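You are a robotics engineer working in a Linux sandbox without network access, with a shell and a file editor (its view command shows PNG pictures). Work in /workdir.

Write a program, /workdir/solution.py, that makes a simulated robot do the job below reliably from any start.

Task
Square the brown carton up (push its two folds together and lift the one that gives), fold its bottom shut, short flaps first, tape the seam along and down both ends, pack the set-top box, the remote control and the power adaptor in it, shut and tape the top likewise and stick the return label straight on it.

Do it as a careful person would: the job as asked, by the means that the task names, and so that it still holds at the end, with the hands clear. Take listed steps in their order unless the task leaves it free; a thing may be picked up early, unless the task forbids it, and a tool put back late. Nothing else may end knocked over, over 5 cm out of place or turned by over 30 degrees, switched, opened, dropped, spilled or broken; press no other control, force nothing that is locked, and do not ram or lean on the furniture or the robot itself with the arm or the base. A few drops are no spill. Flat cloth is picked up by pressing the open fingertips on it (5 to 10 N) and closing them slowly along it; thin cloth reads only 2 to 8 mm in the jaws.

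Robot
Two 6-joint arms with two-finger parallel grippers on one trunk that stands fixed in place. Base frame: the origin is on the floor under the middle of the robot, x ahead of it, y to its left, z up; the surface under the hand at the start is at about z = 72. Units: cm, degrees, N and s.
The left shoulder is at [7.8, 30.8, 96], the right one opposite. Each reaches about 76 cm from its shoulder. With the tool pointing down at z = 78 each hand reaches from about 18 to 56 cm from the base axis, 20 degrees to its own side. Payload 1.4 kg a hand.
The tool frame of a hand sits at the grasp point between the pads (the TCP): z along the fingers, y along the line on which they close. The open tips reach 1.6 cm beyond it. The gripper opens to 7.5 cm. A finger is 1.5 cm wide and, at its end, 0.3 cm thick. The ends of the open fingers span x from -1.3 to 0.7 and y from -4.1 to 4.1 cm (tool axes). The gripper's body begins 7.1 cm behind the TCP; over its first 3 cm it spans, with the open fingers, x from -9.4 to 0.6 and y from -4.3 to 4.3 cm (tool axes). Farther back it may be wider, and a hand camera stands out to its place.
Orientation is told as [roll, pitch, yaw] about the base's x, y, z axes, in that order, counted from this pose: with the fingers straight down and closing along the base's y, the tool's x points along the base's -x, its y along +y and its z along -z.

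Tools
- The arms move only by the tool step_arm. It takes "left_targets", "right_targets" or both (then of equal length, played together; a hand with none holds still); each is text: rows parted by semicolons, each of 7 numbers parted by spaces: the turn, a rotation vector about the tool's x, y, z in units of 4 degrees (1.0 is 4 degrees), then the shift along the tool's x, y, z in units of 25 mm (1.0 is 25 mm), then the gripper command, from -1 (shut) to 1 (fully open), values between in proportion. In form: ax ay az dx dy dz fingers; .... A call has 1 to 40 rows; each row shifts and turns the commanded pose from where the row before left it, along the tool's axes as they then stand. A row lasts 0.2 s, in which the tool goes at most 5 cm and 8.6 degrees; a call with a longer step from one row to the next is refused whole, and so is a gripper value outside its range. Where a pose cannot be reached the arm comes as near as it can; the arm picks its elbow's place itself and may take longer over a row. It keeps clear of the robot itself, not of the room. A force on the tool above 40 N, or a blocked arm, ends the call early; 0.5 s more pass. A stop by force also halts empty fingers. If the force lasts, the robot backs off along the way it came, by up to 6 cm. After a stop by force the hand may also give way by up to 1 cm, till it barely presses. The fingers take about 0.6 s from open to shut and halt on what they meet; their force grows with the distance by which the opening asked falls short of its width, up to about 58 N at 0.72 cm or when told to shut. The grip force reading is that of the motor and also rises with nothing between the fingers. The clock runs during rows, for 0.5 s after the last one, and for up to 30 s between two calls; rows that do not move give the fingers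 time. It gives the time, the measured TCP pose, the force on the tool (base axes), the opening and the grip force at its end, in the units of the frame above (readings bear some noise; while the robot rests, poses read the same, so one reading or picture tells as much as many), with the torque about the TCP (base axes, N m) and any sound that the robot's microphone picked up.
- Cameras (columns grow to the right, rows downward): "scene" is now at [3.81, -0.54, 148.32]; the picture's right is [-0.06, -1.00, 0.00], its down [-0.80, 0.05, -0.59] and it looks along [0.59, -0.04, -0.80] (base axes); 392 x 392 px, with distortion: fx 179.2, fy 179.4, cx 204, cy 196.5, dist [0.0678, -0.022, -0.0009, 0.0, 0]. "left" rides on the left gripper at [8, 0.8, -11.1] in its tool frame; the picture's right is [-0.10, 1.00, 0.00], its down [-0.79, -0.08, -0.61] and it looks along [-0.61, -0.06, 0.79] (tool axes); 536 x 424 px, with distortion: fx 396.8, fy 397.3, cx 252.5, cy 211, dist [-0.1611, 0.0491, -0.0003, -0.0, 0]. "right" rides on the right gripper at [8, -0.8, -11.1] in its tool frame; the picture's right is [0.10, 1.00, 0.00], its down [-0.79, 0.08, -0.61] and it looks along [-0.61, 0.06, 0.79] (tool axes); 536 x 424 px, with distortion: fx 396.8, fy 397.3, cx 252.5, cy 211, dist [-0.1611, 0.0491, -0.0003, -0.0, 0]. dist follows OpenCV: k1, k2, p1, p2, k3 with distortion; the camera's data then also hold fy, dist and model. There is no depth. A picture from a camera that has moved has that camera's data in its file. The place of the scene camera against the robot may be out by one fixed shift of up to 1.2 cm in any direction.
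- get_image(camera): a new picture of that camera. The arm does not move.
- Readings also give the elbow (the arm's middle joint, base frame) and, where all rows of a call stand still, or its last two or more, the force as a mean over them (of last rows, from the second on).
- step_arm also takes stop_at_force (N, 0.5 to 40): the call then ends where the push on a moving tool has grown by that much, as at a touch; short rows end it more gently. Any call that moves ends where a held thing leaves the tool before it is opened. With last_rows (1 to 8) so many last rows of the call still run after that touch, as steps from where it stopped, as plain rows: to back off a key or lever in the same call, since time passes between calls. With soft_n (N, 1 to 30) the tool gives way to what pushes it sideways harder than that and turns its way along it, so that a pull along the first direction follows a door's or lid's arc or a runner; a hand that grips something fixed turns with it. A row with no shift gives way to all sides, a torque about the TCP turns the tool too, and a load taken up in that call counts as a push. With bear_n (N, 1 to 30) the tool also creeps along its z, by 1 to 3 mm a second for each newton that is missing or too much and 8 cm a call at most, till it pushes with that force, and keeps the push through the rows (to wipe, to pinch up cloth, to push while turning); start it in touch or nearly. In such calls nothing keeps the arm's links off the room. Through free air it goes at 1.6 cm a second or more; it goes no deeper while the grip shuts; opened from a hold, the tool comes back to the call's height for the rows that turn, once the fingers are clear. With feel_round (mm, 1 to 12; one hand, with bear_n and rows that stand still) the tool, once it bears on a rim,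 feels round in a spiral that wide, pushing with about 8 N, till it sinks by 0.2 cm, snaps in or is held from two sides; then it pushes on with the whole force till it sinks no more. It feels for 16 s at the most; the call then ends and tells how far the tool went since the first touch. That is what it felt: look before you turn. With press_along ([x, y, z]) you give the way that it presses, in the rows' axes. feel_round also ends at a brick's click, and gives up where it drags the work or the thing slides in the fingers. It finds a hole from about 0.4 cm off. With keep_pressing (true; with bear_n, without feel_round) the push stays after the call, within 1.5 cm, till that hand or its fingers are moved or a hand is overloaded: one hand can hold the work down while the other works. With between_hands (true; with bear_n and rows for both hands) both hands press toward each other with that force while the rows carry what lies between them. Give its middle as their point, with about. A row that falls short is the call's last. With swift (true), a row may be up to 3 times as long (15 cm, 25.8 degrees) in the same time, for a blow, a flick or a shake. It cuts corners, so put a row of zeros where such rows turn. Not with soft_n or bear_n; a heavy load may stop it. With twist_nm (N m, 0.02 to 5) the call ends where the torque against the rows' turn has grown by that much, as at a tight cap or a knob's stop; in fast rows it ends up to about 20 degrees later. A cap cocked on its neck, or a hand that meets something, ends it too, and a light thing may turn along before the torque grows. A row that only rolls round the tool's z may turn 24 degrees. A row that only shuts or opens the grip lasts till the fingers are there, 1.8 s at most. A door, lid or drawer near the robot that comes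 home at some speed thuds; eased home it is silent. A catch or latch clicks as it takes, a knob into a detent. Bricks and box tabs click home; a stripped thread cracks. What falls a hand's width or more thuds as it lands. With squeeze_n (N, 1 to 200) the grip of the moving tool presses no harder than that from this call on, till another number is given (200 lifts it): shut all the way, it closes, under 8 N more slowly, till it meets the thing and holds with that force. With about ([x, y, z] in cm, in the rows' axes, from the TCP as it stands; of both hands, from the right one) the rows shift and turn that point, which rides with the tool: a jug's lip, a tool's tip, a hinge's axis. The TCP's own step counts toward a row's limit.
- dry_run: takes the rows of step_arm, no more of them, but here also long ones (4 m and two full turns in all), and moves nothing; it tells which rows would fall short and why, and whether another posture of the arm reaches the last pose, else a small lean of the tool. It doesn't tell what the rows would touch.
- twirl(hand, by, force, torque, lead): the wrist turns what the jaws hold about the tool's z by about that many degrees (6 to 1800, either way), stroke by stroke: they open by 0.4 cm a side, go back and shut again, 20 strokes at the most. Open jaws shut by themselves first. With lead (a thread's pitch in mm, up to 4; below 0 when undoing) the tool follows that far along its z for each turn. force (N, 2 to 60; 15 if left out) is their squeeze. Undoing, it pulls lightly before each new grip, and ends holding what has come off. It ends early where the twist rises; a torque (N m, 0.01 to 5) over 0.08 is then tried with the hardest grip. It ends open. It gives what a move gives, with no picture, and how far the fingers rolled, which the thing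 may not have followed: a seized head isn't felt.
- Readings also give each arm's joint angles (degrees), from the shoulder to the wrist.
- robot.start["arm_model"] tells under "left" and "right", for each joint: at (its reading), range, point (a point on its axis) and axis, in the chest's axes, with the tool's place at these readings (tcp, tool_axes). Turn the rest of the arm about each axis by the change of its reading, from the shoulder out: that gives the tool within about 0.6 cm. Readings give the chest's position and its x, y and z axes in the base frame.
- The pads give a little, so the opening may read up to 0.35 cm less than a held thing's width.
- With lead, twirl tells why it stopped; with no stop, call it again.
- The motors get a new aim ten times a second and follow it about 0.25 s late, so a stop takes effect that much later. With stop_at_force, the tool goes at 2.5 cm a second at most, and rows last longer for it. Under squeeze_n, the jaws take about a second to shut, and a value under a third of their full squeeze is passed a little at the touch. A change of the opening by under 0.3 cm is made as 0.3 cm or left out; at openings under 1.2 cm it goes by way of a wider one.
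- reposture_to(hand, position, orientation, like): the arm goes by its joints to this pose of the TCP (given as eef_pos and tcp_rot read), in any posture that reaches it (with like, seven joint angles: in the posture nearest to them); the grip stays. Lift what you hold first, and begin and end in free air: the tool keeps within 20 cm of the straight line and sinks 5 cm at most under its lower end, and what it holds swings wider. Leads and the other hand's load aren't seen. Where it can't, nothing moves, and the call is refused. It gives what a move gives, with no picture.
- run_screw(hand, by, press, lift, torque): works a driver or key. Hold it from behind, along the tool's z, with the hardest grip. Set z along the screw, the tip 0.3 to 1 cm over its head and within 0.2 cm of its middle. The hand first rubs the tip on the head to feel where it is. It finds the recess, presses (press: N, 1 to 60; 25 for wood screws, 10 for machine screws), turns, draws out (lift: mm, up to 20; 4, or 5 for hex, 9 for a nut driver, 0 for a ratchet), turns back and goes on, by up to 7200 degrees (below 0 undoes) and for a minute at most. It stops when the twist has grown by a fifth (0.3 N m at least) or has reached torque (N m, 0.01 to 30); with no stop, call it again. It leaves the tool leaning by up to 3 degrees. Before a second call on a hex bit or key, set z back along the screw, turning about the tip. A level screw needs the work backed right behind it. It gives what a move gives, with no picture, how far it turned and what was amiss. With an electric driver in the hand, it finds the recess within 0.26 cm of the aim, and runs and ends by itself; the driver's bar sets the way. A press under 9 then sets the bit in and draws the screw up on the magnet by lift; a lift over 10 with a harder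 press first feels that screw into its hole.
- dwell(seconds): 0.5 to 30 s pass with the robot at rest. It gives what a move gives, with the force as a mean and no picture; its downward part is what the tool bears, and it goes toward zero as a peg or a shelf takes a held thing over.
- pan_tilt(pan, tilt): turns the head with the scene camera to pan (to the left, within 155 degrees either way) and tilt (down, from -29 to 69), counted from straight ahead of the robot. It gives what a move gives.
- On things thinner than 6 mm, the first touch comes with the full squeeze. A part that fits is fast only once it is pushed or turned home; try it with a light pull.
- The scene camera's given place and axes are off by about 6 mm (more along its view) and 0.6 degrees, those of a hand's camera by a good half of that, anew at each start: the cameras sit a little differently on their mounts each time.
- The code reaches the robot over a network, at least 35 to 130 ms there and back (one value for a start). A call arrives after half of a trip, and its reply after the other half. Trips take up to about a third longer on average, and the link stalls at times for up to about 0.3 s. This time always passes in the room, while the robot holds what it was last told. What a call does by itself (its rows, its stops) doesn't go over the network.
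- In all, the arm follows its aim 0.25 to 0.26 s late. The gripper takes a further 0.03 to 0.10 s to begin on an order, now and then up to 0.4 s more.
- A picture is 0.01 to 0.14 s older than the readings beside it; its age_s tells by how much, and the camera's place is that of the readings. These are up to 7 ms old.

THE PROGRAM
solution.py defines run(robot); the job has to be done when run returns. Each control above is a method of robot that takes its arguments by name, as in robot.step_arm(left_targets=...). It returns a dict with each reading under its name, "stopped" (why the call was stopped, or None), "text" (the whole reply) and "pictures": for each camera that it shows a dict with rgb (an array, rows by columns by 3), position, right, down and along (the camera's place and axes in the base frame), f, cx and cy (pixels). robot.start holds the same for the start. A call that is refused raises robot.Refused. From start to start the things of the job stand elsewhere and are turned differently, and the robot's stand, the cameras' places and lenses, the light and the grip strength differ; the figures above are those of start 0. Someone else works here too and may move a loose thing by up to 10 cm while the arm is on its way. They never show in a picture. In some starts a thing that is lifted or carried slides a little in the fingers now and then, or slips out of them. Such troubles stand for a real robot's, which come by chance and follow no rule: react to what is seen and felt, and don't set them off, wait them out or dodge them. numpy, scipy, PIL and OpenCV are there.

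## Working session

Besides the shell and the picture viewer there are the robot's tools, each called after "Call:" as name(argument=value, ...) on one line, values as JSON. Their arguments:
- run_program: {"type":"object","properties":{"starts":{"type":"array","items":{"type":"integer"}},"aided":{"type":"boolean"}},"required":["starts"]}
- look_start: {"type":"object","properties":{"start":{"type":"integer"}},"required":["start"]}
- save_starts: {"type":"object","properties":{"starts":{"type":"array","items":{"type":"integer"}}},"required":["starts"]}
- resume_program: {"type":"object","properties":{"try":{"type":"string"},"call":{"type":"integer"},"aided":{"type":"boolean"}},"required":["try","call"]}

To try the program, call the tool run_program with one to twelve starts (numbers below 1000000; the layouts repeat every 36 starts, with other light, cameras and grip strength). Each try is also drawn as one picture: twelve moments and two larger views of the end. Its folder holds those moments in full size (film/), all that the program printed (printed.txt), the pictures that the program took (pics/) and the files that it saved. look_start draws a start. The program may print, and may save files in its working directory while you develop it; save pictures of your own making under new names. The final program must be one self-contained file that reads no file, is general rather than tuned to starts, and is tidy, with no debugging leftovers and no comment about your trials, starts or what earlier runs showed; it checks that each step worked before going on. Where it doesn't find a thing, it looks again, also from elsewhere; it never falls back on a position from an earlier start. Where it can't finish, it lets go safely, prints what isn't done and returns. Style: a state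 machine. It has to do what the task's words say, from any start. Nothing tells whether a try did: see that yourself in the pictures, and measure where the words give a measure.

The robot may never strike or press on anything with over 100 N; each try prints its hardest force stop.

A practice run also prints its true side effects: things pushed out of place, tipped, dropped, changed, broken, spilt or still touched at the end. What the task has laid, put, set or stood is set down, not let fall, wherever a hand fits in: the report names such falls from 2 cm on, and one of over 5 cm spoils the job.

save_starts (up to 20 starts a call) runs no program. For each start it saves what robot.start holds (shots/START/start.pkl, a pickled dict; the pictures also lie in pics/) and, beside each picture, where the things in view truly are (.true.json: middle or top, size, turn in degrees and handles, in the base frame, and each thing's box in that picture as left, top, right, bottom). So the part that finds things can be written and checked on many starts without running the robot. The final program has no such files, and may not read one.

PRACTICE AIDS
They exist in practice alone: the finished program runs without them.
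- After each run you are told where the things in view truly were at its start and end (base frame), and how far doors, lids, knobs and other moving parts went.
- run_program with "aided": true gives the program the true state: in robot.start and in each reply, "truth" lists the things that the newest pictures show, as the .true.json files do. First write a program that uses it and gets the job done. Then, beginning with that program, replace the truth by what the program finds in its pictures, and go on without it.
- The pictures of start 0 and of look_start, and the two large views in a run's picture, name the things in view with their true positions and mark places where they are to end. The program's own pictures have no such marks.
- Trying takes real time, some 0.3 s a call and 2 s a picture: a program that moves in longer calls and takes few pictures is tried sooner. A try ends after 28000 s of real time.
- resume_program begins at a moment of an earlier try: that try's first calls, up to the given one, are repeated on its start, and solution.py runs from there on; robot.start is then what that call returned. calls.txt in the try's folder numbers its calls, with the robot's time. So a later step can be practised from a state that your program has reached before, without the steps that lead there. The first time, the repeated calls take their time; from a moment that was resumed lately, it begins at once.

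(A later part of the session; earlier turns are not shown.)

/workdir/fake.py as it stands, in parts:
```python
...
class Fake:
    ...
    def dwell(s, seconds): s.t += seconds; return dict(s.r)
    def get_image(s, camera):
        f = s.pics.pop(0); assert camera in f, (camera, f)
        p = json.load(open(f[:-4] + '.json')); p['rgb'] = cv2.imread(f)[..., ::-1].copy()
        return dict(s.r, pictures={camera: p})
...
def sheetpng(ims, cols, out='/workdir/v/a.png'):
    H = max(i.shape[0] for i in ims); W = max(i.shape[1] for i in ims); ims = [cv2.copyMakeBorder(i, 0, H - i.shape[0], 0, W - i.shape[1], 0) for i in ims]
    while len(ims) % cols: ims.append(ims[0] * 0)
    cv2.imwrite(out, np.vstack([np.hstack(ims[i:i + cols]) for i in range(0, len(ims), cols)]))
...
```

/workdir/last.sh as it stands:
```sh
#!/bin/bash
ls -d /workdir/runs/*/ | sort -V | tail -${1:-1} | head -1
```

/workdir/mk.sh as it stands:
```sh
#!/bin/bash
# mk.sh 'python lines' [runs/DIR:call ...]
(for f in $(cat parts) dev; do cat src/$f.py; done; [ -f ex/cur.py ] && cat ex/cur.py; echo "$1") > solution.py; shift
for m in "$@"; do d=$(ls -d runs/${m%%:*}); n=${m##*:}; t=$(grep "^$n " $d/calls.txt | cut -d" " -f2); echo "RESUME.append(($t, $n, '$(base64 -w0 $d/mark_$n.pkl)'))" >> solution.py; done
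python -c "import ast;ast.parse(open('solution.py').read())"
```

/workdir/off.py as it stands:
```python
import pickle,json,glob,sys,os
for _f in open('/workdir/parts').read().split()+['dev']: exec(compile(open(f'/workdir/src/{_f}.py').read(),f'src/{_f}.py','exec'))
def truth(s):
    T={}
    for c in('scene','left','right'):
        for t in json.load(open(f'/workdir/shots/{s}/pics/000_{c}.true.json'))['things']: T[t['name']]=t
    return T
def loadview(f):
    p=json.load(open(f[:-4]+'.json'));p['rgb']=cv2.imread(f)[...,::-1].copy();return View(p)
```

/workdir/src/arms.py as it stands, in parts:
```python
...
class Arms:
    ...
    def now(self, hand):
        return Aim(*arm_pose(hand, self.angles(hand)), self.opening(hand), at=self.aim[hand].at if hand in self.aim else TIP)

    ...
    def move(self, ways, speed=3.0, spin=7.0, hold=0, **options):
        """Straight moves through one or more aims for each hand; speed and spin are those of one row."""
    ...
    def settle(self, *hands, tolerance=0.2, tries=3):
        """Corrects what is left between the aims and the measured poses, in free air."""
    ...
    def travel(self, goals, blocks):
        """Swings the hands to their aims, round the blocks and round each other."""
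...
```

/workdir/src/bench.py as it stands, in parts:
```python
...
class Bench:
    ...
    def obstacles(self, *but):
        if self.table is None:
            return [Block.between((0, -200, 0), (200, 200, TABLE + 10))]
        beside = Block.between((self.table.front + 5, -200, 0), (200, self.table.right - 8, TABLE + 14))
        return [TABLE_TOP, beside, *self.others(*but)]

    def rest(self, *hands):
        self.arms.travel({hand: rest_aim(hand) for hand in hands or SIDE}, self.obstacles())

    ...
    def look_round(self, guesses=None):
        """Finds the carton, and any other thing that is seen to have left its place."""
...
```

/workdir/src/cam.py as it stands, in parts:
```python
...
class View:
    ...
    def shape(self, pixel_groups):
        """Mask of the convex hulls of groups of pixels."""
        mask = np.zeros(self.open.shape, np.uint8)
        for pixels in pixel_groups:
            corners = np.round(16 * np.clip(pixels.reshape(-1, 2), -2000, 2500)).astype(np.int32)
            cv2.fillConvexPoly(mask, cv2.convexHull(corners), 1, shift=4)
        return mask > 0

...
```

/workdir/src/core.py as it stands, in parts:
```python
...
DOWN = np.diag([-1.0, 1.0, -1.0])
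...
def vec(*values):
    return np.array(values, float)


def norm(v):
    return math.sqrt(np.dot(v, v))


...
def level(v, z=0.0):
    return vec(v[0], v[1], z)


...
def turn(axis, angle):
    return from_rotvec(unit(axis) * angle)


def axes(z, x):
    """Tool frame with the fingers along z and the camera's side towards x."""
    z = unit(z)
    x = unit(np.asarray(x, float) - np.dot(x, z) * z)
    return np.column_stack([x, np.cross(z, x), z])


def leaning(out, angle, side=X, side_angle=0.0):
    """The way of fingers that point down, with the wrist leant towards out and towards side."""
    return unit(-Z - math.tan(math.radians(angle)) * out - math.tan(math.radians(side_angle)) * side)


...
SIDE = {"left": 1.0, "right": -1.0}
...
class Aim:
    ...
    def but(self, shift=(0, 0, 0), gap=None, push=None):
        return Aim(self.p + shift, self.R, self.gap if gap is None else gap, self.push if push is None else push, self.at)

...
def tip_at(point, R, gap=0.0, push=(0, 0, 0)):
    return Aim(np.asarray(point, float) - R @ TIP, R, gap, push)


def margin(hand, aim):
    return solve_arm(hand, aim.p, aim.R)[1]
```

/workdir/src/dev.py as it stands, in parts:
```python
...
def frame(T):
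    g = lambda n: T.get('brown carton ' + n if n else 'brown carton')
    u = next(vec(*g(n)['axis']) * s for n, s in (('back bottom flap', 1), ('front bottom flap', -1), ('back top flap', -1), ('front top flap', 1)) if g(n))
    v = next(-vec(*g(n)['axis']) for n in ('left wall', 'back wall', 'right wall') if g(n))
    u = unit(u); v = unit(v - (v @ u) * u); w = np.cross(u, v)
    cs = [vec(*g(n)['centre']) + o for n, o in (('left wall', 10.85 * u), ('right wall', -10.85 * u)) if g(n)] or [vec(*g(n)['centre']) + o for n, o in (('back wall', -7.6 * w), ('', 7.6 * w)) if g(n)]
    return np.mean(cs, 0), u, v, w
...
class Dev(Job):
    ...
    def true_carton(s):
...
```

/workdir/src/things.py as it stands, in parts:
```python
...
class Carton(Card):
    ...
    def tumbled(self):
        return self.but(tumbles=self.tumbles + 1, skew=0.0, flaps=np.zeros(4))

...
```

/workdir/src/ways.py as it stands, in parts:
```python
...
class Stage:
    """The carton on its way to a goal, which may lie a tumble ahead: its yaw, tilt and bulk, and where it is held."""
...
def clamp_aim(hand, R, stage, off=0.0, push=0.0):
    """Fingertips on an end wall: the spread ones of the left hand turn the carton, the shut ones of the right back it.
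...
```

```bash
cd /workdir; cat $(./last.sh)/printed.txt
```

```text
88 l z79.4 d[0.2 0.1 0.2] P[0 -0 -0] F[-3 3 4] r0 | r z79.9 d[0.1 0.1 0.2] P[-0 0 0] F[1 -3 1] r1
92 l z79.2 d[0.0 0.1 -0.0] P[0 -0 -0] F[-2 3 4] r1 | r z79.6 d[0.2 -0.2 -0.1] P[-0 0 0] F[3 -4 -2] r1
    c[40.5 -22.3 79.9] v[1.0 0.1 0.0] 92/93 f-0,-0,1,-0
94 l z79.4 d[0.0 -0.0 0.1] P[0 -5 -0] F[-2 9 3] r0 | r z79.7 d[0.1 0.0 -0.0] P[-0 5 0] F[2 -7 -1] r0
    c[40.5 -22.3 79.9] v[1.0 0.0 -0.0] 91/93 f-0,-0,1,-0
96 l z82.7 d[0.1 0.0 -0.0] P[0 -5 -0] F[-1 3 -4] r0 | r z83.4 d[0.0 0.2 0.2] P[-0 5 0] F[-1 -4 -2] r1
    c[40.5 -21.3 79.8] v[1.0 0.0 -0.0] 95/93 f2,-0,1,-0
98 l z85.0 d[-0.1 0.1 -0.3] P[0 -5 -0] F[-2 4 -4] r1 | r z86.3 d[-0.1 0.4 0.4] P[-0 5 0] F[2 -5 -2] r2
    c[40.5 -20.7 79.8] v[1.0 0.0 -0.0] 99/93 f2,-0,1,-0
100 l z87.2 d[-0.2 -0.5 0.2] P[0 -5 -0] F[-5 5 -0] r1 | r z87.8 d[-0.3 0.6 0.4] P[-0 5 0] F[-5 2 -0] r1
    c[41.0 -19.8 79.8] v[1.0 0.1 -0.0] 96/93 f1,-0,1,0
102 l z88.9 d[-0.1 -1.7 1.6] P[0 -5 -0] F[-5 2 0] r5 | r z88.6 d[-0.6 1.8 0.9] P[-0 5 0] F[-4 1 -1] r4
    c[41.0 -20.3 79.9] v[1.0 0.1 -0.0] 92/93 f1,-0,1,0
104 l z87.8 d[-0.2 -1.5 1.2] P[0 -5 -0] F[-9 3 0] r4 | r z88.0 d[-0.5 1.7 1.2] P[-0 5 0] F[-4 2 0] r4
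    c[41.0 -20.3 79.9] v[1.0 0.1 -0.0] 92/93 f1,-0,1,0
106 l z85.5 d[-0.2 -1.4 1.0] P[0 -5 -0] F[-10 2 0] r4 | r z87.9 d[-0.5 2.4 3.4] P[-0 5 0] F[-7 3 7] r6
    c[41.0 -19.8 79.8] v[1.0 0.1 -0.0] 96/93 f1,-0,1,0
108 l z85.2 d[0.1 -0.2 0.7] P[0 -0 -0] F[-4 0 -0] r2 | r z87.8 d[-0.2 1.5 3.3] P[-0 0 0] F[-0 2 9] r5
    c[41.2 -20.1 80.0] v[1.0 0.1 -0.0] 94/93 f1,-0,1,0
110 l z84.5 d[-0.3 -0.1 0.0] P[0 -0 -0] F[10 -1 -1] r1 | r z87.2 d[-0.1 0.6 2.7] P[-0 0 0] F[-7 2 10] r4
    c[41.2 -22.8 79.5] v[1.0 0.1 -0.0] 73/93 f1,-0,1,0
112 l z89.6 d[-0.1 -0.1 0.1] P[0 -0 -0] F[-7 -0 -2] r1 | r z89.4 d[-0.2 0.1 -0.1] P[-0 0 0] F[-1 1 -2] r1
    c[41.2 -23.5 79.2] v[1.0 0.1 -0.0] 67/93 f1,-0,1,0
tumble: the carton has not turned over
80 tumble: T0 @41,-23,95 e[0.0 0.7 0.6 0.3] w67/69 f1,-0,1,0
```

```bash
cd /workdir; cat crop.py; ls runs/047*/pics | grep png | tr '\n' ' '; ls runs/047*/film; rm -f v/a.png; python crop.py 4 380 41 -21 82 24 $(ls runs/047*/pics/*scene.png | sed -n '4,11p')
```

```text
import sys,cv2,numpy as np,glob,os,json
from off import *
# crop.py cols size x y z half files...: scene crops round a point, hand pictures whole
cols,S=int(sys.argv[1]),int(sys.argv[2]);c=vec(*map(float,sys.argv[3:6]));half=int(sys.argv[6]);ims=[]
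for f in sys.argv[7:]:
    im=cv2.imread(f);b=os.path.basename(f)
    if 'scene' in b:
        u,v=loadview(f).project(c).astype(int);im=cv2.copyMakeBorder(im,half,half,half,half,0)[v:v+2*half,u:u+2*half];im=cv2.resize(im,(S,S),interpolation=cv2.INTER_CUBIC)
    else:
        im=cv2.resize(im[::-1,::-1],(S,int(S*424/536)),interpolation=cv2.INTER_AREA);im=cv2.copyMakeBorder(im,0,S-im.shape[0],0,0,0)
    im=(255*(im/255.)**0.8).astype(np.uint8);cv2.putText(im,b[:-4],(4,14),0,0.5,(0,255,255),1);ims.append(im)
while len(ims)%cols: ims.append(ims[0]*0)
cv2.imwrite('v/a.png',np.vstack([np.hstack(ims[i:i+cols]) for i in range(0,len(ims),cols)]))
100_scene.png 101_scene.png 106_scene.png 107_left.png 108_right.png 114_scene.png 116_scene.png 118_scene.png 120_scene.png 122_scene.png 124_scene.png 126_scene.png 128_scene.png 130_scene.png 132_scene.png 134_scene.png 136_scene.png 00_137s.png
01_137s.png
02_145s.png
03_151s.png
04_152s.png
05_154s.png
06_156s.png
07_159s.png
08_160s.png
09_163s.png
10_164s.png
11_172s.png
```

View /workdir/v/a.png

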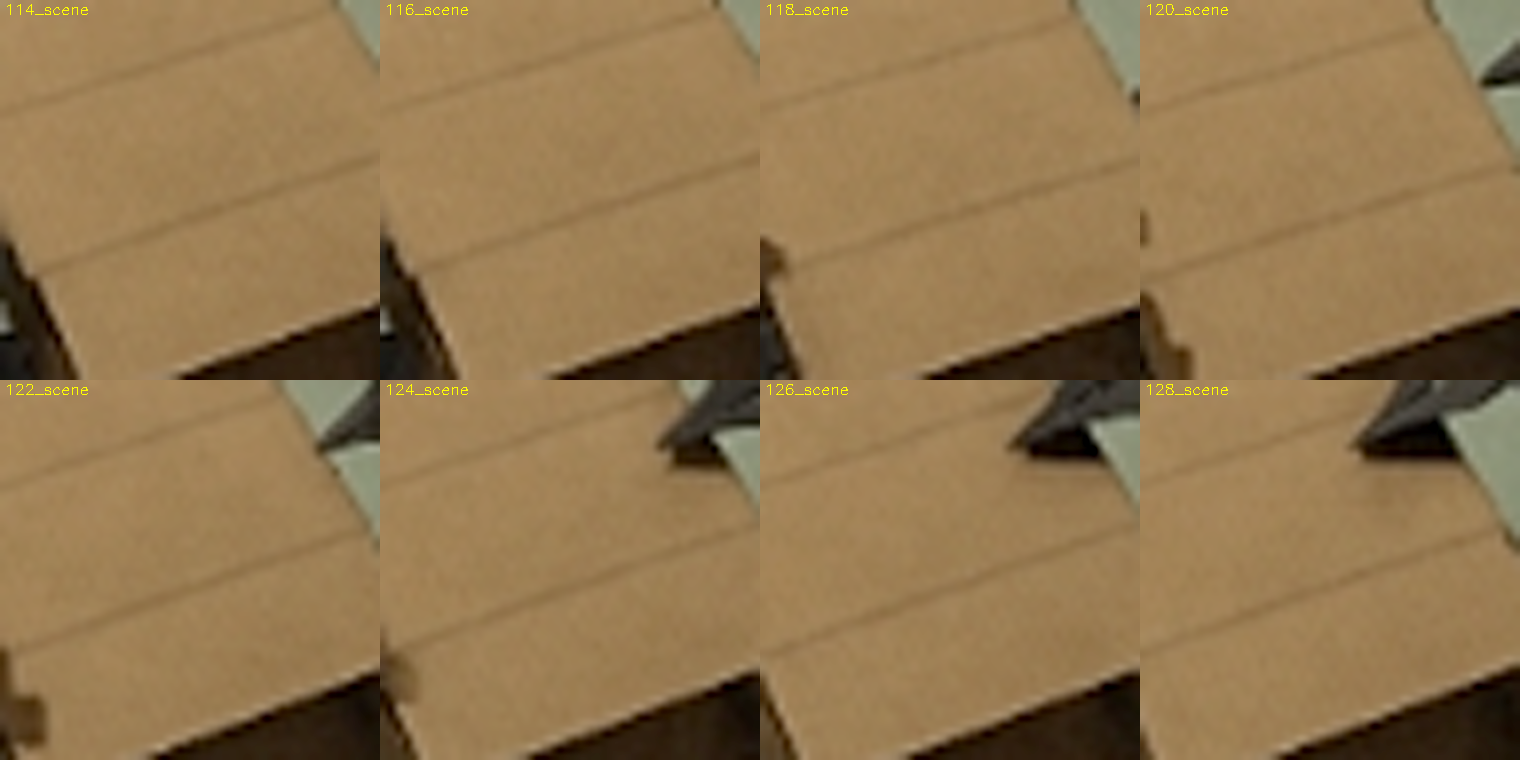

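```bash
cd /workdir; python - <<'E'
from fake import *
fs=sorted(glob.glob('runs/047*/film/*.png'))
ims=[cv2.imread(f) for f in fs[3:7]]; print(ims[0].shape)
h,w=ims[0].shape[:2]
sheetpng([cv2.resize(i,None,fx=760/w,fy=760/w) for i in ims],2)
E
```

```text
(400, 640, 3)
```

View /workdir/v/a.png

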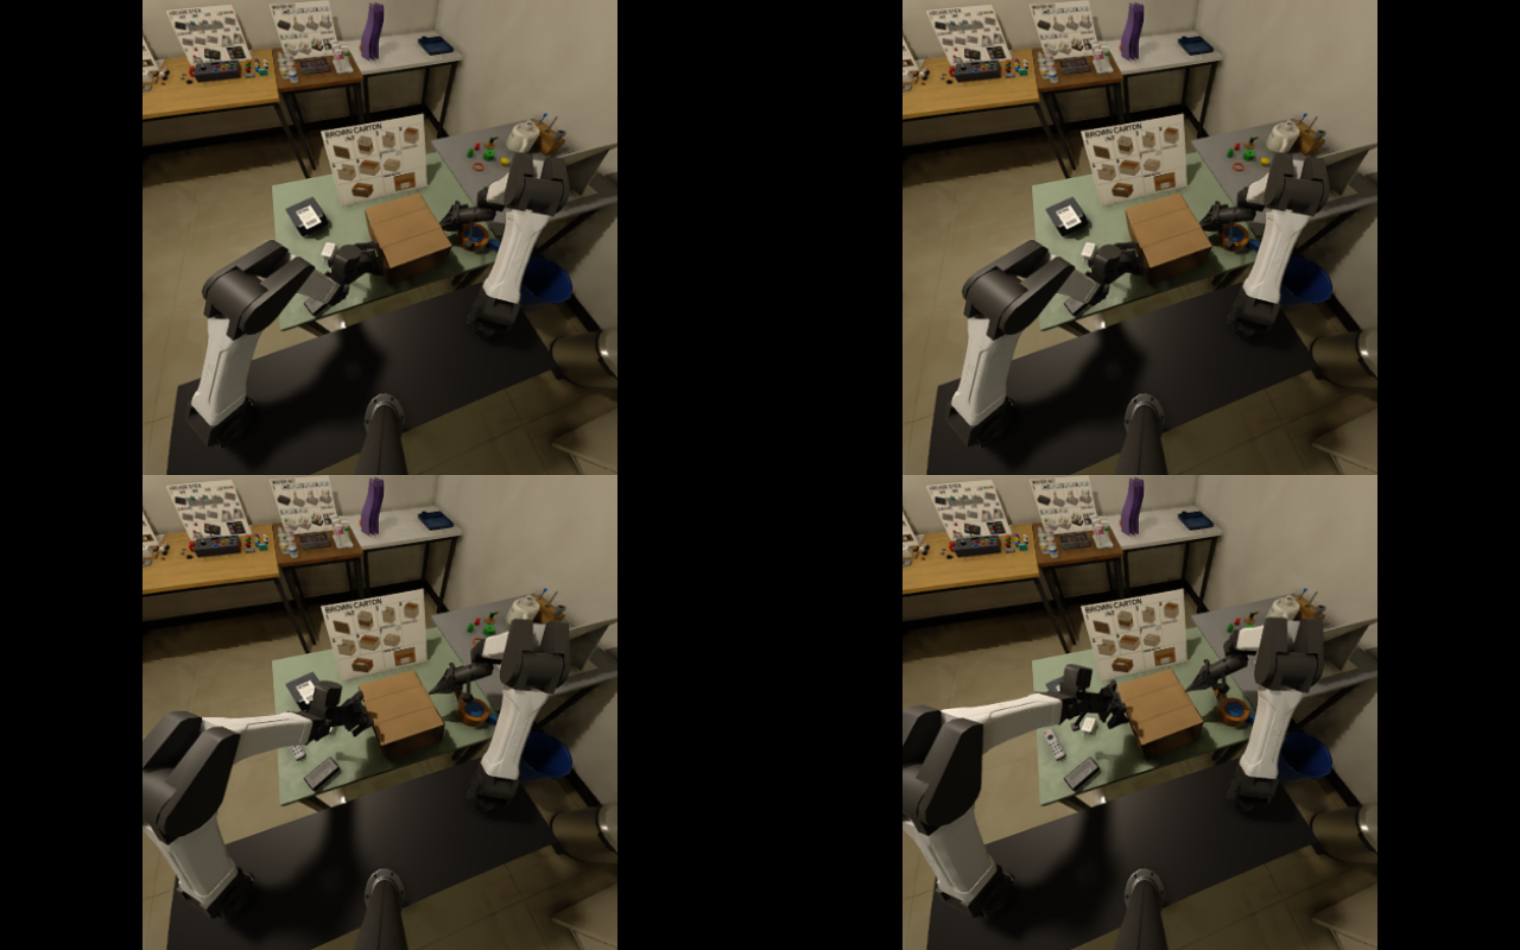

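```bash
cd /workdir; cat > ex/cur.py <<'E'
def tumble(s):
    s.look_round(); c=s.carton; arms=s.arms
    def aims(kind,off=0,push=0,up=0):
        st=Stage(c,c,0); o={}
        for h in SIDE:
            out=SIDE[h]*X
            R={'A':turn(X,-20)@axes(leaning(out,50),Z),'B':turn(X,-20)@axes(leaning(out,50),-Z),'C':turn(X,-20)@axes(leaning(out,40),Y)}[kind]
            if kind=='C':
                R=turn(Z,c.yaw)@R; w=SIDE[h]*c.along
                o[h]=tip_at(st.point+(11.3+off)*w+up*Z,R,0,-push*w)
            else: o[h]=clamp_aim(h,R,st,off,push).but(up*Z,gap=0)
        return o
    def z(): s.arms.robot.get_image(camera='scene'); cc,u,v,w=frame(s.arms.robot.T); return '%.1f(%s)'%(cc[2]-79.8,s.true_carton().split(' w')[1].split('/')[0])
    for kind in 'ABC':
        print(kind,[round(margin(h,a)) for h,a in aims(kind).items()])
        if min(margin(h,a) for h,a in aims(kind).items())<3: continue
        arms.travel(aims(kind,3,0,4),s.obstacles()); arms.move(aims(kind,2),speed=2); arms.settle(*SIDE)
        for F in (4,7,10):
            arms.move(aims(kind,0,F),speed=.7,hold=2); d=norm(arms.now('left').point-arms.now('right').point)
            arms.move(aims(kind,0,F,2.5),speed=1.5); a=z(); arms.dwell(3); b=z()
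            arms.move(aims(kind,0,F,0),speed=1.5); arms.move(aims(kind,1.5),speed=1.5)
            print(kind,F,'dist %.1f'%d,a,b,z())
        arms.move(aims(kind,3,0,4))
Dev.tumble=tumble
E
./mk.sh "" 043_start14:80
```

```text
(no output)
```

Call:
resume_program(try="043_start14", call=80, aided=true)

```text
start 14: the program ran to its end; ended at 171 s after 29 calls; force stops 0; side effects: none; picture: runs/048_start14/film.png
truly, at the start (base frame, cm): brown carton middle [41.0, -13.4, 72.2], turned -88.0 degrees; set-top box middle [30.5, 11.8, 73.4], turned 117.0 degrees; brown carton inside top [36.8, -13.5, 79.8], turned -88.0 degrees; remote control middle [44.9, 20.1, 73.0], turned 17.0 degrees; power adaptor middle [47.5, 6.9, 73.5], turned 150.0 degrees; return label middle [62.3, 10.9, 79.5], turned -73.0 degrees; brown carton front bottom flap middle [32.3, -13.7, 72.2], turned to 0.0 degrees (shut 90.0, open 0.0); brown carton left bottom flap middle [32.6, -10.2, 72.8], turned to 0.0 degrees (shut 90.0, open 0.0); brown carton left wall middle [40.8, -9.9, 72.8], turned to 2.0 degrees (shut 90.0, open 0.0); brown carton back bottom flap middle [32.9, -28.7, 73.1], turned to 0.0 degrees (shut 90.0, open 0.0); brown carton back wall middle [41.6, -28.4, 73.1], turned to 178.0 degrees (shut 90.0, open 0.0); brown carton front top flap middle [49.6, -13.0, 72.2], turned to 0.0 degrees (shut 90.0, open 0.0); brown carton left top flap middle [49.1, -9.5, 72.8], turned to 0.0 degrees (shut 90.0, open 0.0); brown carton back top flap middle [50.2, -28.0, 73.1], turned to 0.0 degrees (shut 90.0, open 0.0); blue tape gun middle [51.7, -46.1, 74.9], turned -2.0 degrees; label feeder middle [65.4, 11.8, 75.7], turned -73.0 degrees
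truly, at the end (base frame, cm): set-top box middle [30.5, 11.8, 73.4], turned 117.0 degrees; remote control middle [44.9, 20.1, 73.0], turned 17.0 degrees; power adaptor middle [47.5, 6.9, 73.5], turned 150.0 degrees; return label middle [62.3, 10.9, 79.5], turned -73.0 degrees; brown carton left wall middle [39.6, -10.5, 79.2], turned to 64.4 degrees (shut 90.0, open 0.0); brown carton right wall middle [42.8, -32.6, 79.1], turned to 64.4 degrees (shut 90.0, open 0.0); brown carton right bottom flap middle [34.6, -33.7, 79.1], turned to 1.3 degrees (shut 90.0, open 0.0); brown carton left bottom flap middle [31.4, -11.7, 79.2], turned to -0.0 degrees (shut 90.0, open 0.0); brown carton left top flap middle [47.7, -9.4, 79.2], turned to 1.2 degrees (shut 90.0, open 0.0); brown carton back wall middle [41.6, -24.8, 86.1], turned to 115.6 degrees (shut 90.0, open 0.0); brown carton right top flap middle [50.9, -31.4, 79.0], turned to -0.0 degrees (shut 90.0, open 0.0); brown carton back bottom flap middle [33.1, -26.0, 86.1], turned to 0.0 degrees (shut 90.0, open 0.0); blue tape gun middle [33.5, -51.8, 74.9], turned 29.0 degrees; brown carton back top flap middle [50.2, -23.5, 86.1], turned to -1.1 degrees (shut 90.0, open 0.0); brown carton front bottom flap middle [32.2, -19.6, 72.2], turned to 0.7 degrees (shut 90.0, open 0.0); label feeder middle [65.4, 11.8, 75.7], turned -73.0 degrees
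truly, parts that move: brown carton front bottom flap turns from 90 (shut) to 0 (open) degrees: 0 at the start, 0 to 0.7 on the way, 0.7 at the end; brown carton left bottom flap turns from 90 (shut) to 0 (open) degrees: 0 at the start, 0 to 0 on the way, -0 at the end; brown carton left wall turns from 90 (shut) to 0 (open) degrees: 2 at the start, 2 to 92.3 on the way, 64.4 at the end; brown carton back bottom flap turns from 90 (shut) to 0 (open) degrees: 0 at the start, 0 to 0 on the way, 0 at the end; brown carton back wall turns from 90 (shut) to 0 (open) degrees: 178 at the start, 87.7 to 178 on the way, 115.6 at the end; brown carton front top flap turns from 90 (shut) to 0 (open) degrees: 0 at the start, 0 to 0 on the way, 0 at the end; brown carton left top flap turns from 90 (shut) to 0 (open) degrees: 0 at the start, 0 to 1.2 on the way, 1.2 at the end; brown carton back top flap turns from 90 (shut) to 0 (open) degrees: 0 at the start, -1.1 to 0 on the way, -1.1 at the end
A [-17, 32]
B [59, -20]
C [70, 44]
C 4 dist 22.5 1.5(80) 1.4(76) -0.3(70)
C 7 dist 21.9 1.0(60) 1.0(60) -0.5(66)
C 10 dist 21.5 1.0(57) 1.0(57) -0.6(64)
80 tumble: T0 @41,-22,94 e[0.2 -0.3 0.6 -4.5] w64/92 f-0,1,1,0
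```

```bash
cd /workdir; cat > ex/cur.py <<'E'
def tumble(s):
    s.look_round(); c=s.carton; arms=s.arms
    def aims(kind,off=0,push=0,up=0):
        st=Stage(c,c,0); o={}
        for h in SIDE:
            out=SIDE[h]*X; lean,pitch,flip,gap=kind[h=='right']
            R=turn(X,-pitch)@axes(leaning(out,lean),flip*Z)
            o[h]=clamp_aim(h,R,st,off,push).but(up*Z,gap=gap)
        return o
    def z():
        s.arms.robot.get_image(camera='scene'); T=s.arms.robot.T; cc,u,v,w=frame(T)
        return 'z%.1f roll%.0f pitch%.0f w%s |'%(cc[2]-79.8,np.degrees(u[2]),np.degrees(v[2]),s.true_carton().split(' w')[1].split('/')[0])
    for kind in (((55,33,-1,6),(50,30,1,6)),((55,33,-1,6),(50,30,1,0)),((55,10,-1,0),(50,30,1,0)),((35,10,-1,6),(35,30,1,6))):
        print(kind,[round(margin(h,a)) for h,a in aims(kind).items()])
        if min(margin(h,a) for h,a in aims(kind).items())<3: continue
        arms.travel(aims(kind,3,0,4),s.obstacles()); arms.move(aims(kind,2),speed=2); arms.settle(*SIDE)
        for F in (4,8):
            arms.move(aims(kind,0,F),speed=.7,hold=2); d=norm(arms.now('left').point-arms.now('right').point)
            arms.move(aims(kind,0,F,2.5),speed=1.5); a=z(); arms.dwell(3); b=z()
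            arms.move(aims(kind,0,F,0),speed=1.5); arms.move(aims(kind,1.5),speed=1.5)
            print('  ',F,'dist %.1f'%d,a,b,z())
        arms.move(aims(kind,3,0,4))
Dev.tumble=tumble
E
./mk.sh "" 043_start14:80
```

```text
(no output)
```

Call:
resume_program(try="043_start14", call=80, aided=true)

```text
start 14: the program ran to its end; ended at 230 s after 86 calls; force stops 0; side effects: none; picture: runs/049_start14/film.png
truly, at the start (base frame, cm): brown carton middle [41.0, -13.4, 72.2], turned -88.0 degrees; set-top box middle [30.5, 11.8, 73.4], turned 117.0 degrees; brown carton inside top [36.8, -13.5, 79.8], turned -88.0 degrees; remote control middle [44.9, 20.1, 73.0], turned 17.0 degrees; power adaptor middle [47.5, 6.9, 73.5], turned 150.0 degrees; return label middle [62.3, 10.9, 79.5], turned -73.0 degrees; brown carton front bottom flap middle [32.3, -13.7, 72.2], turned to 0.0 degrees (shut 90.0, open 0.0); brown carton left bottom flap middle [32.6, -10.2, 72.8], turned to 0.0 degrees (shut 90.0, open 0.0); brown carton left wall middle [40.8, -9.9, 72.8], turned to 2.0 degrees (shut 90.0, open 0.0); brown carton back bottom flap middle [32.9, -28.7, 73.1], turned to 0.0 degrees (shut 90.0, open 0.0); brown carton back wall middle [41.6, -28.4, 73.1], turned to 178.0 degrees (shut 90.0, open 0.0); brown carton front top flap middle [49.6, -13.0, 72.2], turned to 0.0 degrees (shut 90.0, open 0.0); brown carton left top flap middle [49.1, -9.5, 72.8], turned to 0.0 degrees (shut 90.0, open 0.0); brown carton back top flap middle [50.2, -28.0, 73.1], turned to 0.0 degrees (shut 90.0, open 0.0); blue tape gun middle [51.7, -46.1, 74.9], turned -2.0 degrees; label feeder middle [65.4, 11.8, 75.7], turned -73.0 degrees
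truly, at the end (base frame, cm): set-top box middle [30.5, 11.8, 73.4], turned 117.0 degrees; remote control middle [44.9, 20.1, 73.0], turned 17.0 degrees; power adaptor middle [47.5, 6.9, 73.5], turned 150.0 degrees; return label middle [62.3, 10.9, 79.5], turned -73.0 degrees; brown carton left wall middle [41.2, -8.3, 79.1], turned to 61.9 degrees (shut 90.0, open 0.0); brown carton right bottom flap middle [36.6, -31.7, 78.9], turned to -0.0 degrees (shut 90.0, open 0.0); brown carton right wall middle [44.7, -30.4, 78.9], turned to 61.9 degrees (shut 90.0, open 0.0); brown carton left bottom flap middle [33.1, -9.7, 79.0], turned to 1.1 degrees (shut 90.0, open 0.0); brown carton left top flap middle [49.3, -7.1, 79.0], turned to 1.1 degrees (shut 90.0, open 0.0); blue tape gun middle [37.2, -47.5, 74.9], turned 37.0 degrees; brown carton back bottom flap middle [35.0, -24.2, 85.7], turned to 1.2 degrees (shut 90.0, open 0.0); brown carton back wall middle [43.5, -22.8, 85.8], turned to 118.1 degrees (shut 90.0, open 0.0); brown carton right top flap middle [52.9, -29.0, 78.9], turned to -0.0 degrees (shut 90.0, open 0.0); brown carton front bottom flap middle [33.9, -17.2, 72.2], turned to 0.7 degrees (shut 90.0, open 0.0); brown carton back top flap middle [52.0, -21.4, 85.8], turned to -0.9 degrees (shut 90.0, open 0.0); label feeder middle [65.4, 11.8, 75.7], turned -73.0 degrees
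truly, parts that move: brown carton front bottom flap turns from 90 (shut) to 0 (open) degrees: 0 at the start, 0 to 0.7 on the way, 0.7 at the end; brown carton left bottom flap turns from 90 (shut) to 0 (open) degrees: 0 at the start, 0 to 4.6 on the way, 1.1 at the end; brown carton left wall turns from 90 (shut) to 0 (open) degrees: 2 at the start, 2 to 109.9 on the way, 61.9 at the end; brown carton back bottom flap turns from 90 (shut) to 0 (open) degrees: 0 at the start, 0 to 2.2 on the way, 1.2 at the end; brown carton back wall turns from 90 (shut) to 0 (open) degrees: 178 at the start, 69.9 to 178 on the way, 118.1 at the end; brown carton front top flap turns from 90 (shut) to 0 (open) degrees: 0 at the start, 0 to 0 on the way, 0 at the end; brown carton left top flap turns from 90 (shut) to 0 (open) degrees: 0 at the start, 0 to 1.2 on the way, 1.1 at the end; brown carton back top flap turns from 90 (shut) to 0 (open) degrees: 0 at the start, -1.1 to 0 on the way, -0.9 at the end
((55, 33, -1, 6), (50, 30, 1, 6)) [44, 34]
   4 dist 21.9 z0.0 roll0 pitch-0 w94 | z0.0 roll0 pitch-0 w94 | z0.1 roll0 pitch-0 w92 |
   8 dist 21.6 z1.2 roll-6 pitch0 w102 | z1.4 roll-7 pitch0 w104 | z0.0 roll0 pitch-0 w95 |
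((55, 33, -1, 6), (50, 30, 1, 0)) [44, 34]
   4 dist 21.9 z0.0 roll0 pitch-0 w93 | z0.0 roll0 pitch-0 w93 | z0.1 roll0 pitch-0 w92 |
   8 dist 21.6 z0.1 roll0 pitch-0 w91 | z0.1 roll0 pitch-0 w91 | z0.1 roll0 pitch0 w92 |
((55, 10, -1, 0), (50, 30, 1, 0)) [59, 34]
   4 dist 21.9 z0.0 roll0 pitch-0 w94 | z0.0 roll0 pitch-0 w94 | z0.1 roll0 pitch0 w93 |
   8 dist 21.1 z1.6 roll-9 pitch0 w110 | z1.6 roll-9 pitch0 w110 | z0.0 roll0 pitch-0 w101 |
((35, 10, -1, 6), (35, 30, 1, 6)) [74, 43]
   4 dist 21.8 z0.8 roll4 pitch-0 w78 | z1.9 roll11 pitch-0 w61 | z0.2 roll3 pitch0 w66 |
   8 dist 18.7 z2.9 roll18 pitch0 w47 | z3.0 roll18 pitch1 w47 | z0.3 roll7 pitch0 w50 |
80 tumble: T0 @41,-22,94 e[-1.6 -2.5 0.8 -5.5] w62/92 f1,-0,1,1
```

```bash
cd /workdir; cat > ex/cur.py <<'E'
def tumble(s):
    s.look_round(); c=s.carton; arms=s.arms
    def z():
        s.arms.robot.get_image(camera='scene'); T=s.arms.robot.T; cc,u,v,w=frame(T)
        return 'z%.1f roll%.0f pitch%.0f w%s |'%(cc[2]-c.height,np.degrees(u[2]),np.degrees(np.arcsin(-v[2])),s.true_carton().split(' w')[1].split('/')[0])
    B=turn(Z,c.yaw-90); u,v=c.along,c.away
    def hands(mid,p,half,F=0): return {h:tip_at(mid+SIDE[h]*half*u,B@turn(Y,-p)@turn(X,-SIDE[h]*40)@DOWN,0,push=-SIDE[h]*F*u) for h in SIDE}
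    g=level(c.at,80)-3.3*v; piv=level(c.at,72)+12.4*v
    arms.travel(hands(g+5*Z,40,15),s.obstacles()); arms.move(hands(g,40,13)); arms.settle(*SIDE)
    arms.move(hands(g,40,11.2,5),speed=.7,hold=2)
    for a in (15,30,45,60,70,80,90):
        p=piv+turn(u,a)@(g-piv)+(vec(45,-17,0)-c.at-20.2*v)*min(1,a/60)-.4*(a>50)*Z
        arms.move(hands(p,40-40*a/90,11.2,5),speed=1.5); print(a,z(),'%.1f'%norm(arms.now('left').tip-arms.now('right').tip))
    arms.move(hands(p,0,11.2)); arms.move(hands(p,0,14),speed=1); s.rest()
    s.look_round([c.tumbled().but(at=vec(45,-17,0))]); print(s.true_carton())
    return s.test
def test(s):
    c=s.carton; arms=s.arms
    def z():
        s.arms.robot.get_image(camera='scene'); T=s.arms.robot.T; cc,u,v,w=frame(T)
        return 'z%.1f roll%.0f w%s |'%(cc[2]-c.height,np.degrees(u[2]),s.true_carton().split(' w')[1].split('/')[0])
    for kind,lean in (('C',40),('C',55),('C',25),('A',40),('A',55)):
        def aims(off=0,push=0,up=0):
            st=Stage(c,c,0); o={}
            for h in SIDE:
                out=SIDE[h]*X; w=SIDE[h]*c.along
                if kind=='C': o[h]=tip_at(st.point+(11.2+off)*w+up*Z,turn(Z,c.yaw)@turn(X,-20)@axes(leaning(out,lean),Y),0,-push*w)
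                else: o[h]=clamp_aim(h,turn(X,-20)@axes(leaning(out,lean),-SIDE[h]*Z),st,off,push).but(up*Z,gap=6)
            return o
        print(kind,lean,[round(margin(h,a)) for h,a in aims().items()])
        if min(margin(h,a) for h,a in aims().items())<3: continue
        arms.travel(aims(4,0,4),s.obstacles()); arms.move(aims(2),speed=2); arms.settle(*SIDE)
        for F in (3,6):
            arms.move(aims(0,F),speed=.7,hold=2); d=norm(arms.now('left').point-arms.now('right').point)
            arms.move(aims(0,F,3),speed=1.5); a=z(); arms.dwell(3); b=z()
            arms.move(aims(0,F,0),speed=1.5); arms.move(aims(1.5),speed=1.5)
            print('  ',F,'dist %.1f'%d,a,b)
        arms.move(aims(4,0,4)); s.look_round()
Dev.tumble=tumble; Dev.test=test
E
./mk.sh "" 043_start14:80
```

```text
(no output)
```

Call:
resume_program(try="043_start14", call=80, aided=true)

```text
start 14: the program ran to its end; ended at 186 s after 44 calls; force stops 0; side effects: none; picture: runs/050_start14/film.png
truly, at the start (base frame, cm): brown carton middle [41.0, -13.4, 72.2], turned -88.0 degrees; set-top box middle [30.5, 11.8, 73.4], turned 117.0 degrees; brown carton inside top [36.8, -13.5, 79.8], turned -88.0 degrees; remote control middle [44.9, 20.1, 73.0], turned 17.0 degrees; power adaptor middle [47.5, 6.9, 73.5], turned 150.0 degrees; return label middle [62.3, 10.9, 79.5], turned -73.0 degrees; brown carton front bottom flap middle [32.3, -13.7, 72.2], turned to 0.0 degrees (shut 90.0, open 0.0); brown carton left bottom flap middle [32.6, -10.2, 72.8], turned to 0.0 degrees (shut 90.0, open 0.0); brown carton left wall middle [40.8, -9.9, 72.8], turned to 2.0 degrees (shut 90.0, open 0.0); brown carton back bottom flap middle [32.9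, -28.7, 73.1], turned to 0.0 degrees (shut 90.0, open 0.0); brown carton back wall middle [41.6, -28.4, 73.1], turned to 178.0 degrees (shut 90.0, open 0.0); brown carton front top flap middle [49.6, -13.0, 72.2], turned to 0.0 degrees (shut 90.0, open 0.0); brown carton left top flap middle [49.1, -9.5, 72.8], turned to 0.0 degrees (shut 90.0, open 0.0); brown carton back top flap middle [50.2, -28.0, 73.1], turned to 0.0 degrees (shut 90.0, open 0.0); blue tape gun middle [51.7, -46.1, 74.9], turned -2.0 degrees; label feeder middle [65.4, 11.8, 75.7], turned -73.0 degrees
truly, at the end (base frame, cm): brown carton middle [43.5, -19.4, 84.4], turned -53.0 degrees; set-top box middle [30.5, 11.8, 73.4], turned 117.0 degrees; brown carton inside top [49.6, -14.8, 88.6], turned -53.0 degrees; remote control middle [44.9, 20.1, 73.0], turned 17.0 degrees; power adaptor middle [47.5, 6.9, 73.5], turned 150.0 degrees; brown carton left bottom flap middle [44.3, -8.8, 92.6], turned to -0.0 degrees (shut 90.0, open 0.0); brown carton left wall middle [44.3, -8.8, 84.4], turned to 64.8 degrees (shut 90.0, open 0.0); brown carton right wall middle [57.6, -26.7, 84.4], turned to 64.8 degrees (shut 90.0, open 0.0); brown carton right bottom flap middle [57.6, -26.7, 92.6], turned to -0.0 degrees (shut 90.0, open 0.0); brown carton front bottom flap middle [43.5, -19.3, 93.0], turned to 0.7 degrees (shut 90.0, open 0.0); brown carton left top flap middle [44.3, -8.8, 76.2], turned to 1.2 degrees (shut 90.0, open 0.0); brown carton right top flap middle [57.6, -26.7, 76.2], turned to -0.0 degrees (shut 90.0, open 0.0); brown carton front top flap middle [43.5, -19.3, 75.8], turned to 0.9 degrees (shut 90.0, open 0.0); brown carton back wall middle [58.4, -16.1, 84.4], turned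 to 115.2 degrees (shut 90.0, open 0.0); brown carton back bottom flap middle [58.4, -16.1, 93.0], turned to -0.0 degrees (shut 90.0, open 0.0); brown carton back top flap middle [58.4, -16.1, 75.8], turned to -0.0 degrees (shut 90.0, open 0.0)
truly, parts that move: brown carton front bottom flap turns from 90 (shut) to 0 (open) degrees: 0 at the start, 0 to 0.7 on the way, 0.7 at the end; brown carton left bottom flap turns from 90 (shut) to 0 (open) degrees: 0 at the start, 0 to 0 on the way, -0 at the end; brown carton left wall turns from 90 (shut) to 0 (open) degrees: 2 at the start, 2 to 92.3 on the way, 64.8 at the end; brown carton back bottom flap turns from 90 (shut) to 0 (open) degrees: 0 at the start, 0 to 0 on the way, -0 at the end; brown carton back wall turns from 90 (shut) to 0 (open) degrees: 178 at the start, 87.7 to 178 on the way, 115.2 at the end; brown carton front top flap turns from 90 (shut) to 0 (open) degrees: 0 at the start, 0 to 6.5 on the way, 0.9 at the end; brown carton left top flap turns from 90 (shut) to 0 (open) degrees: 0 at the start, 0 to 1.2 on the way, 1.2 at the end; brown carton back top flap turns from 90 (shut) to 0 (open) degrees: 0 at the start, -1.1 to 0 on the way, -0 at the end
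15 z2.8 roll3 pitch11 w86 | 22.5
30 z5.1 roll3 pitch26 w86 | 22.5
45 z6.5 roll2 pitch39 w86 | 22.5
60 z6.8 roll1 pitch49 w86 | 22.5
70 z6.7 roll0 pitch59 w87 | 22.4
80 z6.2 roll0 pitch71 w87 | 22.4
90 z5.4 roll0 pitch82 w86 | 22.3
T1 @47,-17,93 e[0.8 0.7 0.0 -3.2] w-819/90 f-,-0,1,-
80 tumble: T1 @47,-17,93 e[0.8 0.7 0.0 -3.2] w-819/90 f-,-0,1,-
C 40 [66, 44]
   3 dist 22.4 z2.1 roll3 w82 | z2.1 roll3 w80 |
   6 dist 18.7 z-0.0 roll0 w61 | z-0.0 roll0 w61 |
C 55 [29, -116]
C 25 [14, -55]
A 40 [42, -99]
A 55 [54, -124]
104 test: T1 @51,-19,148 e[0.8 -1.3 0.0 20.9] w65/90 f-0,-0,1,-0
```

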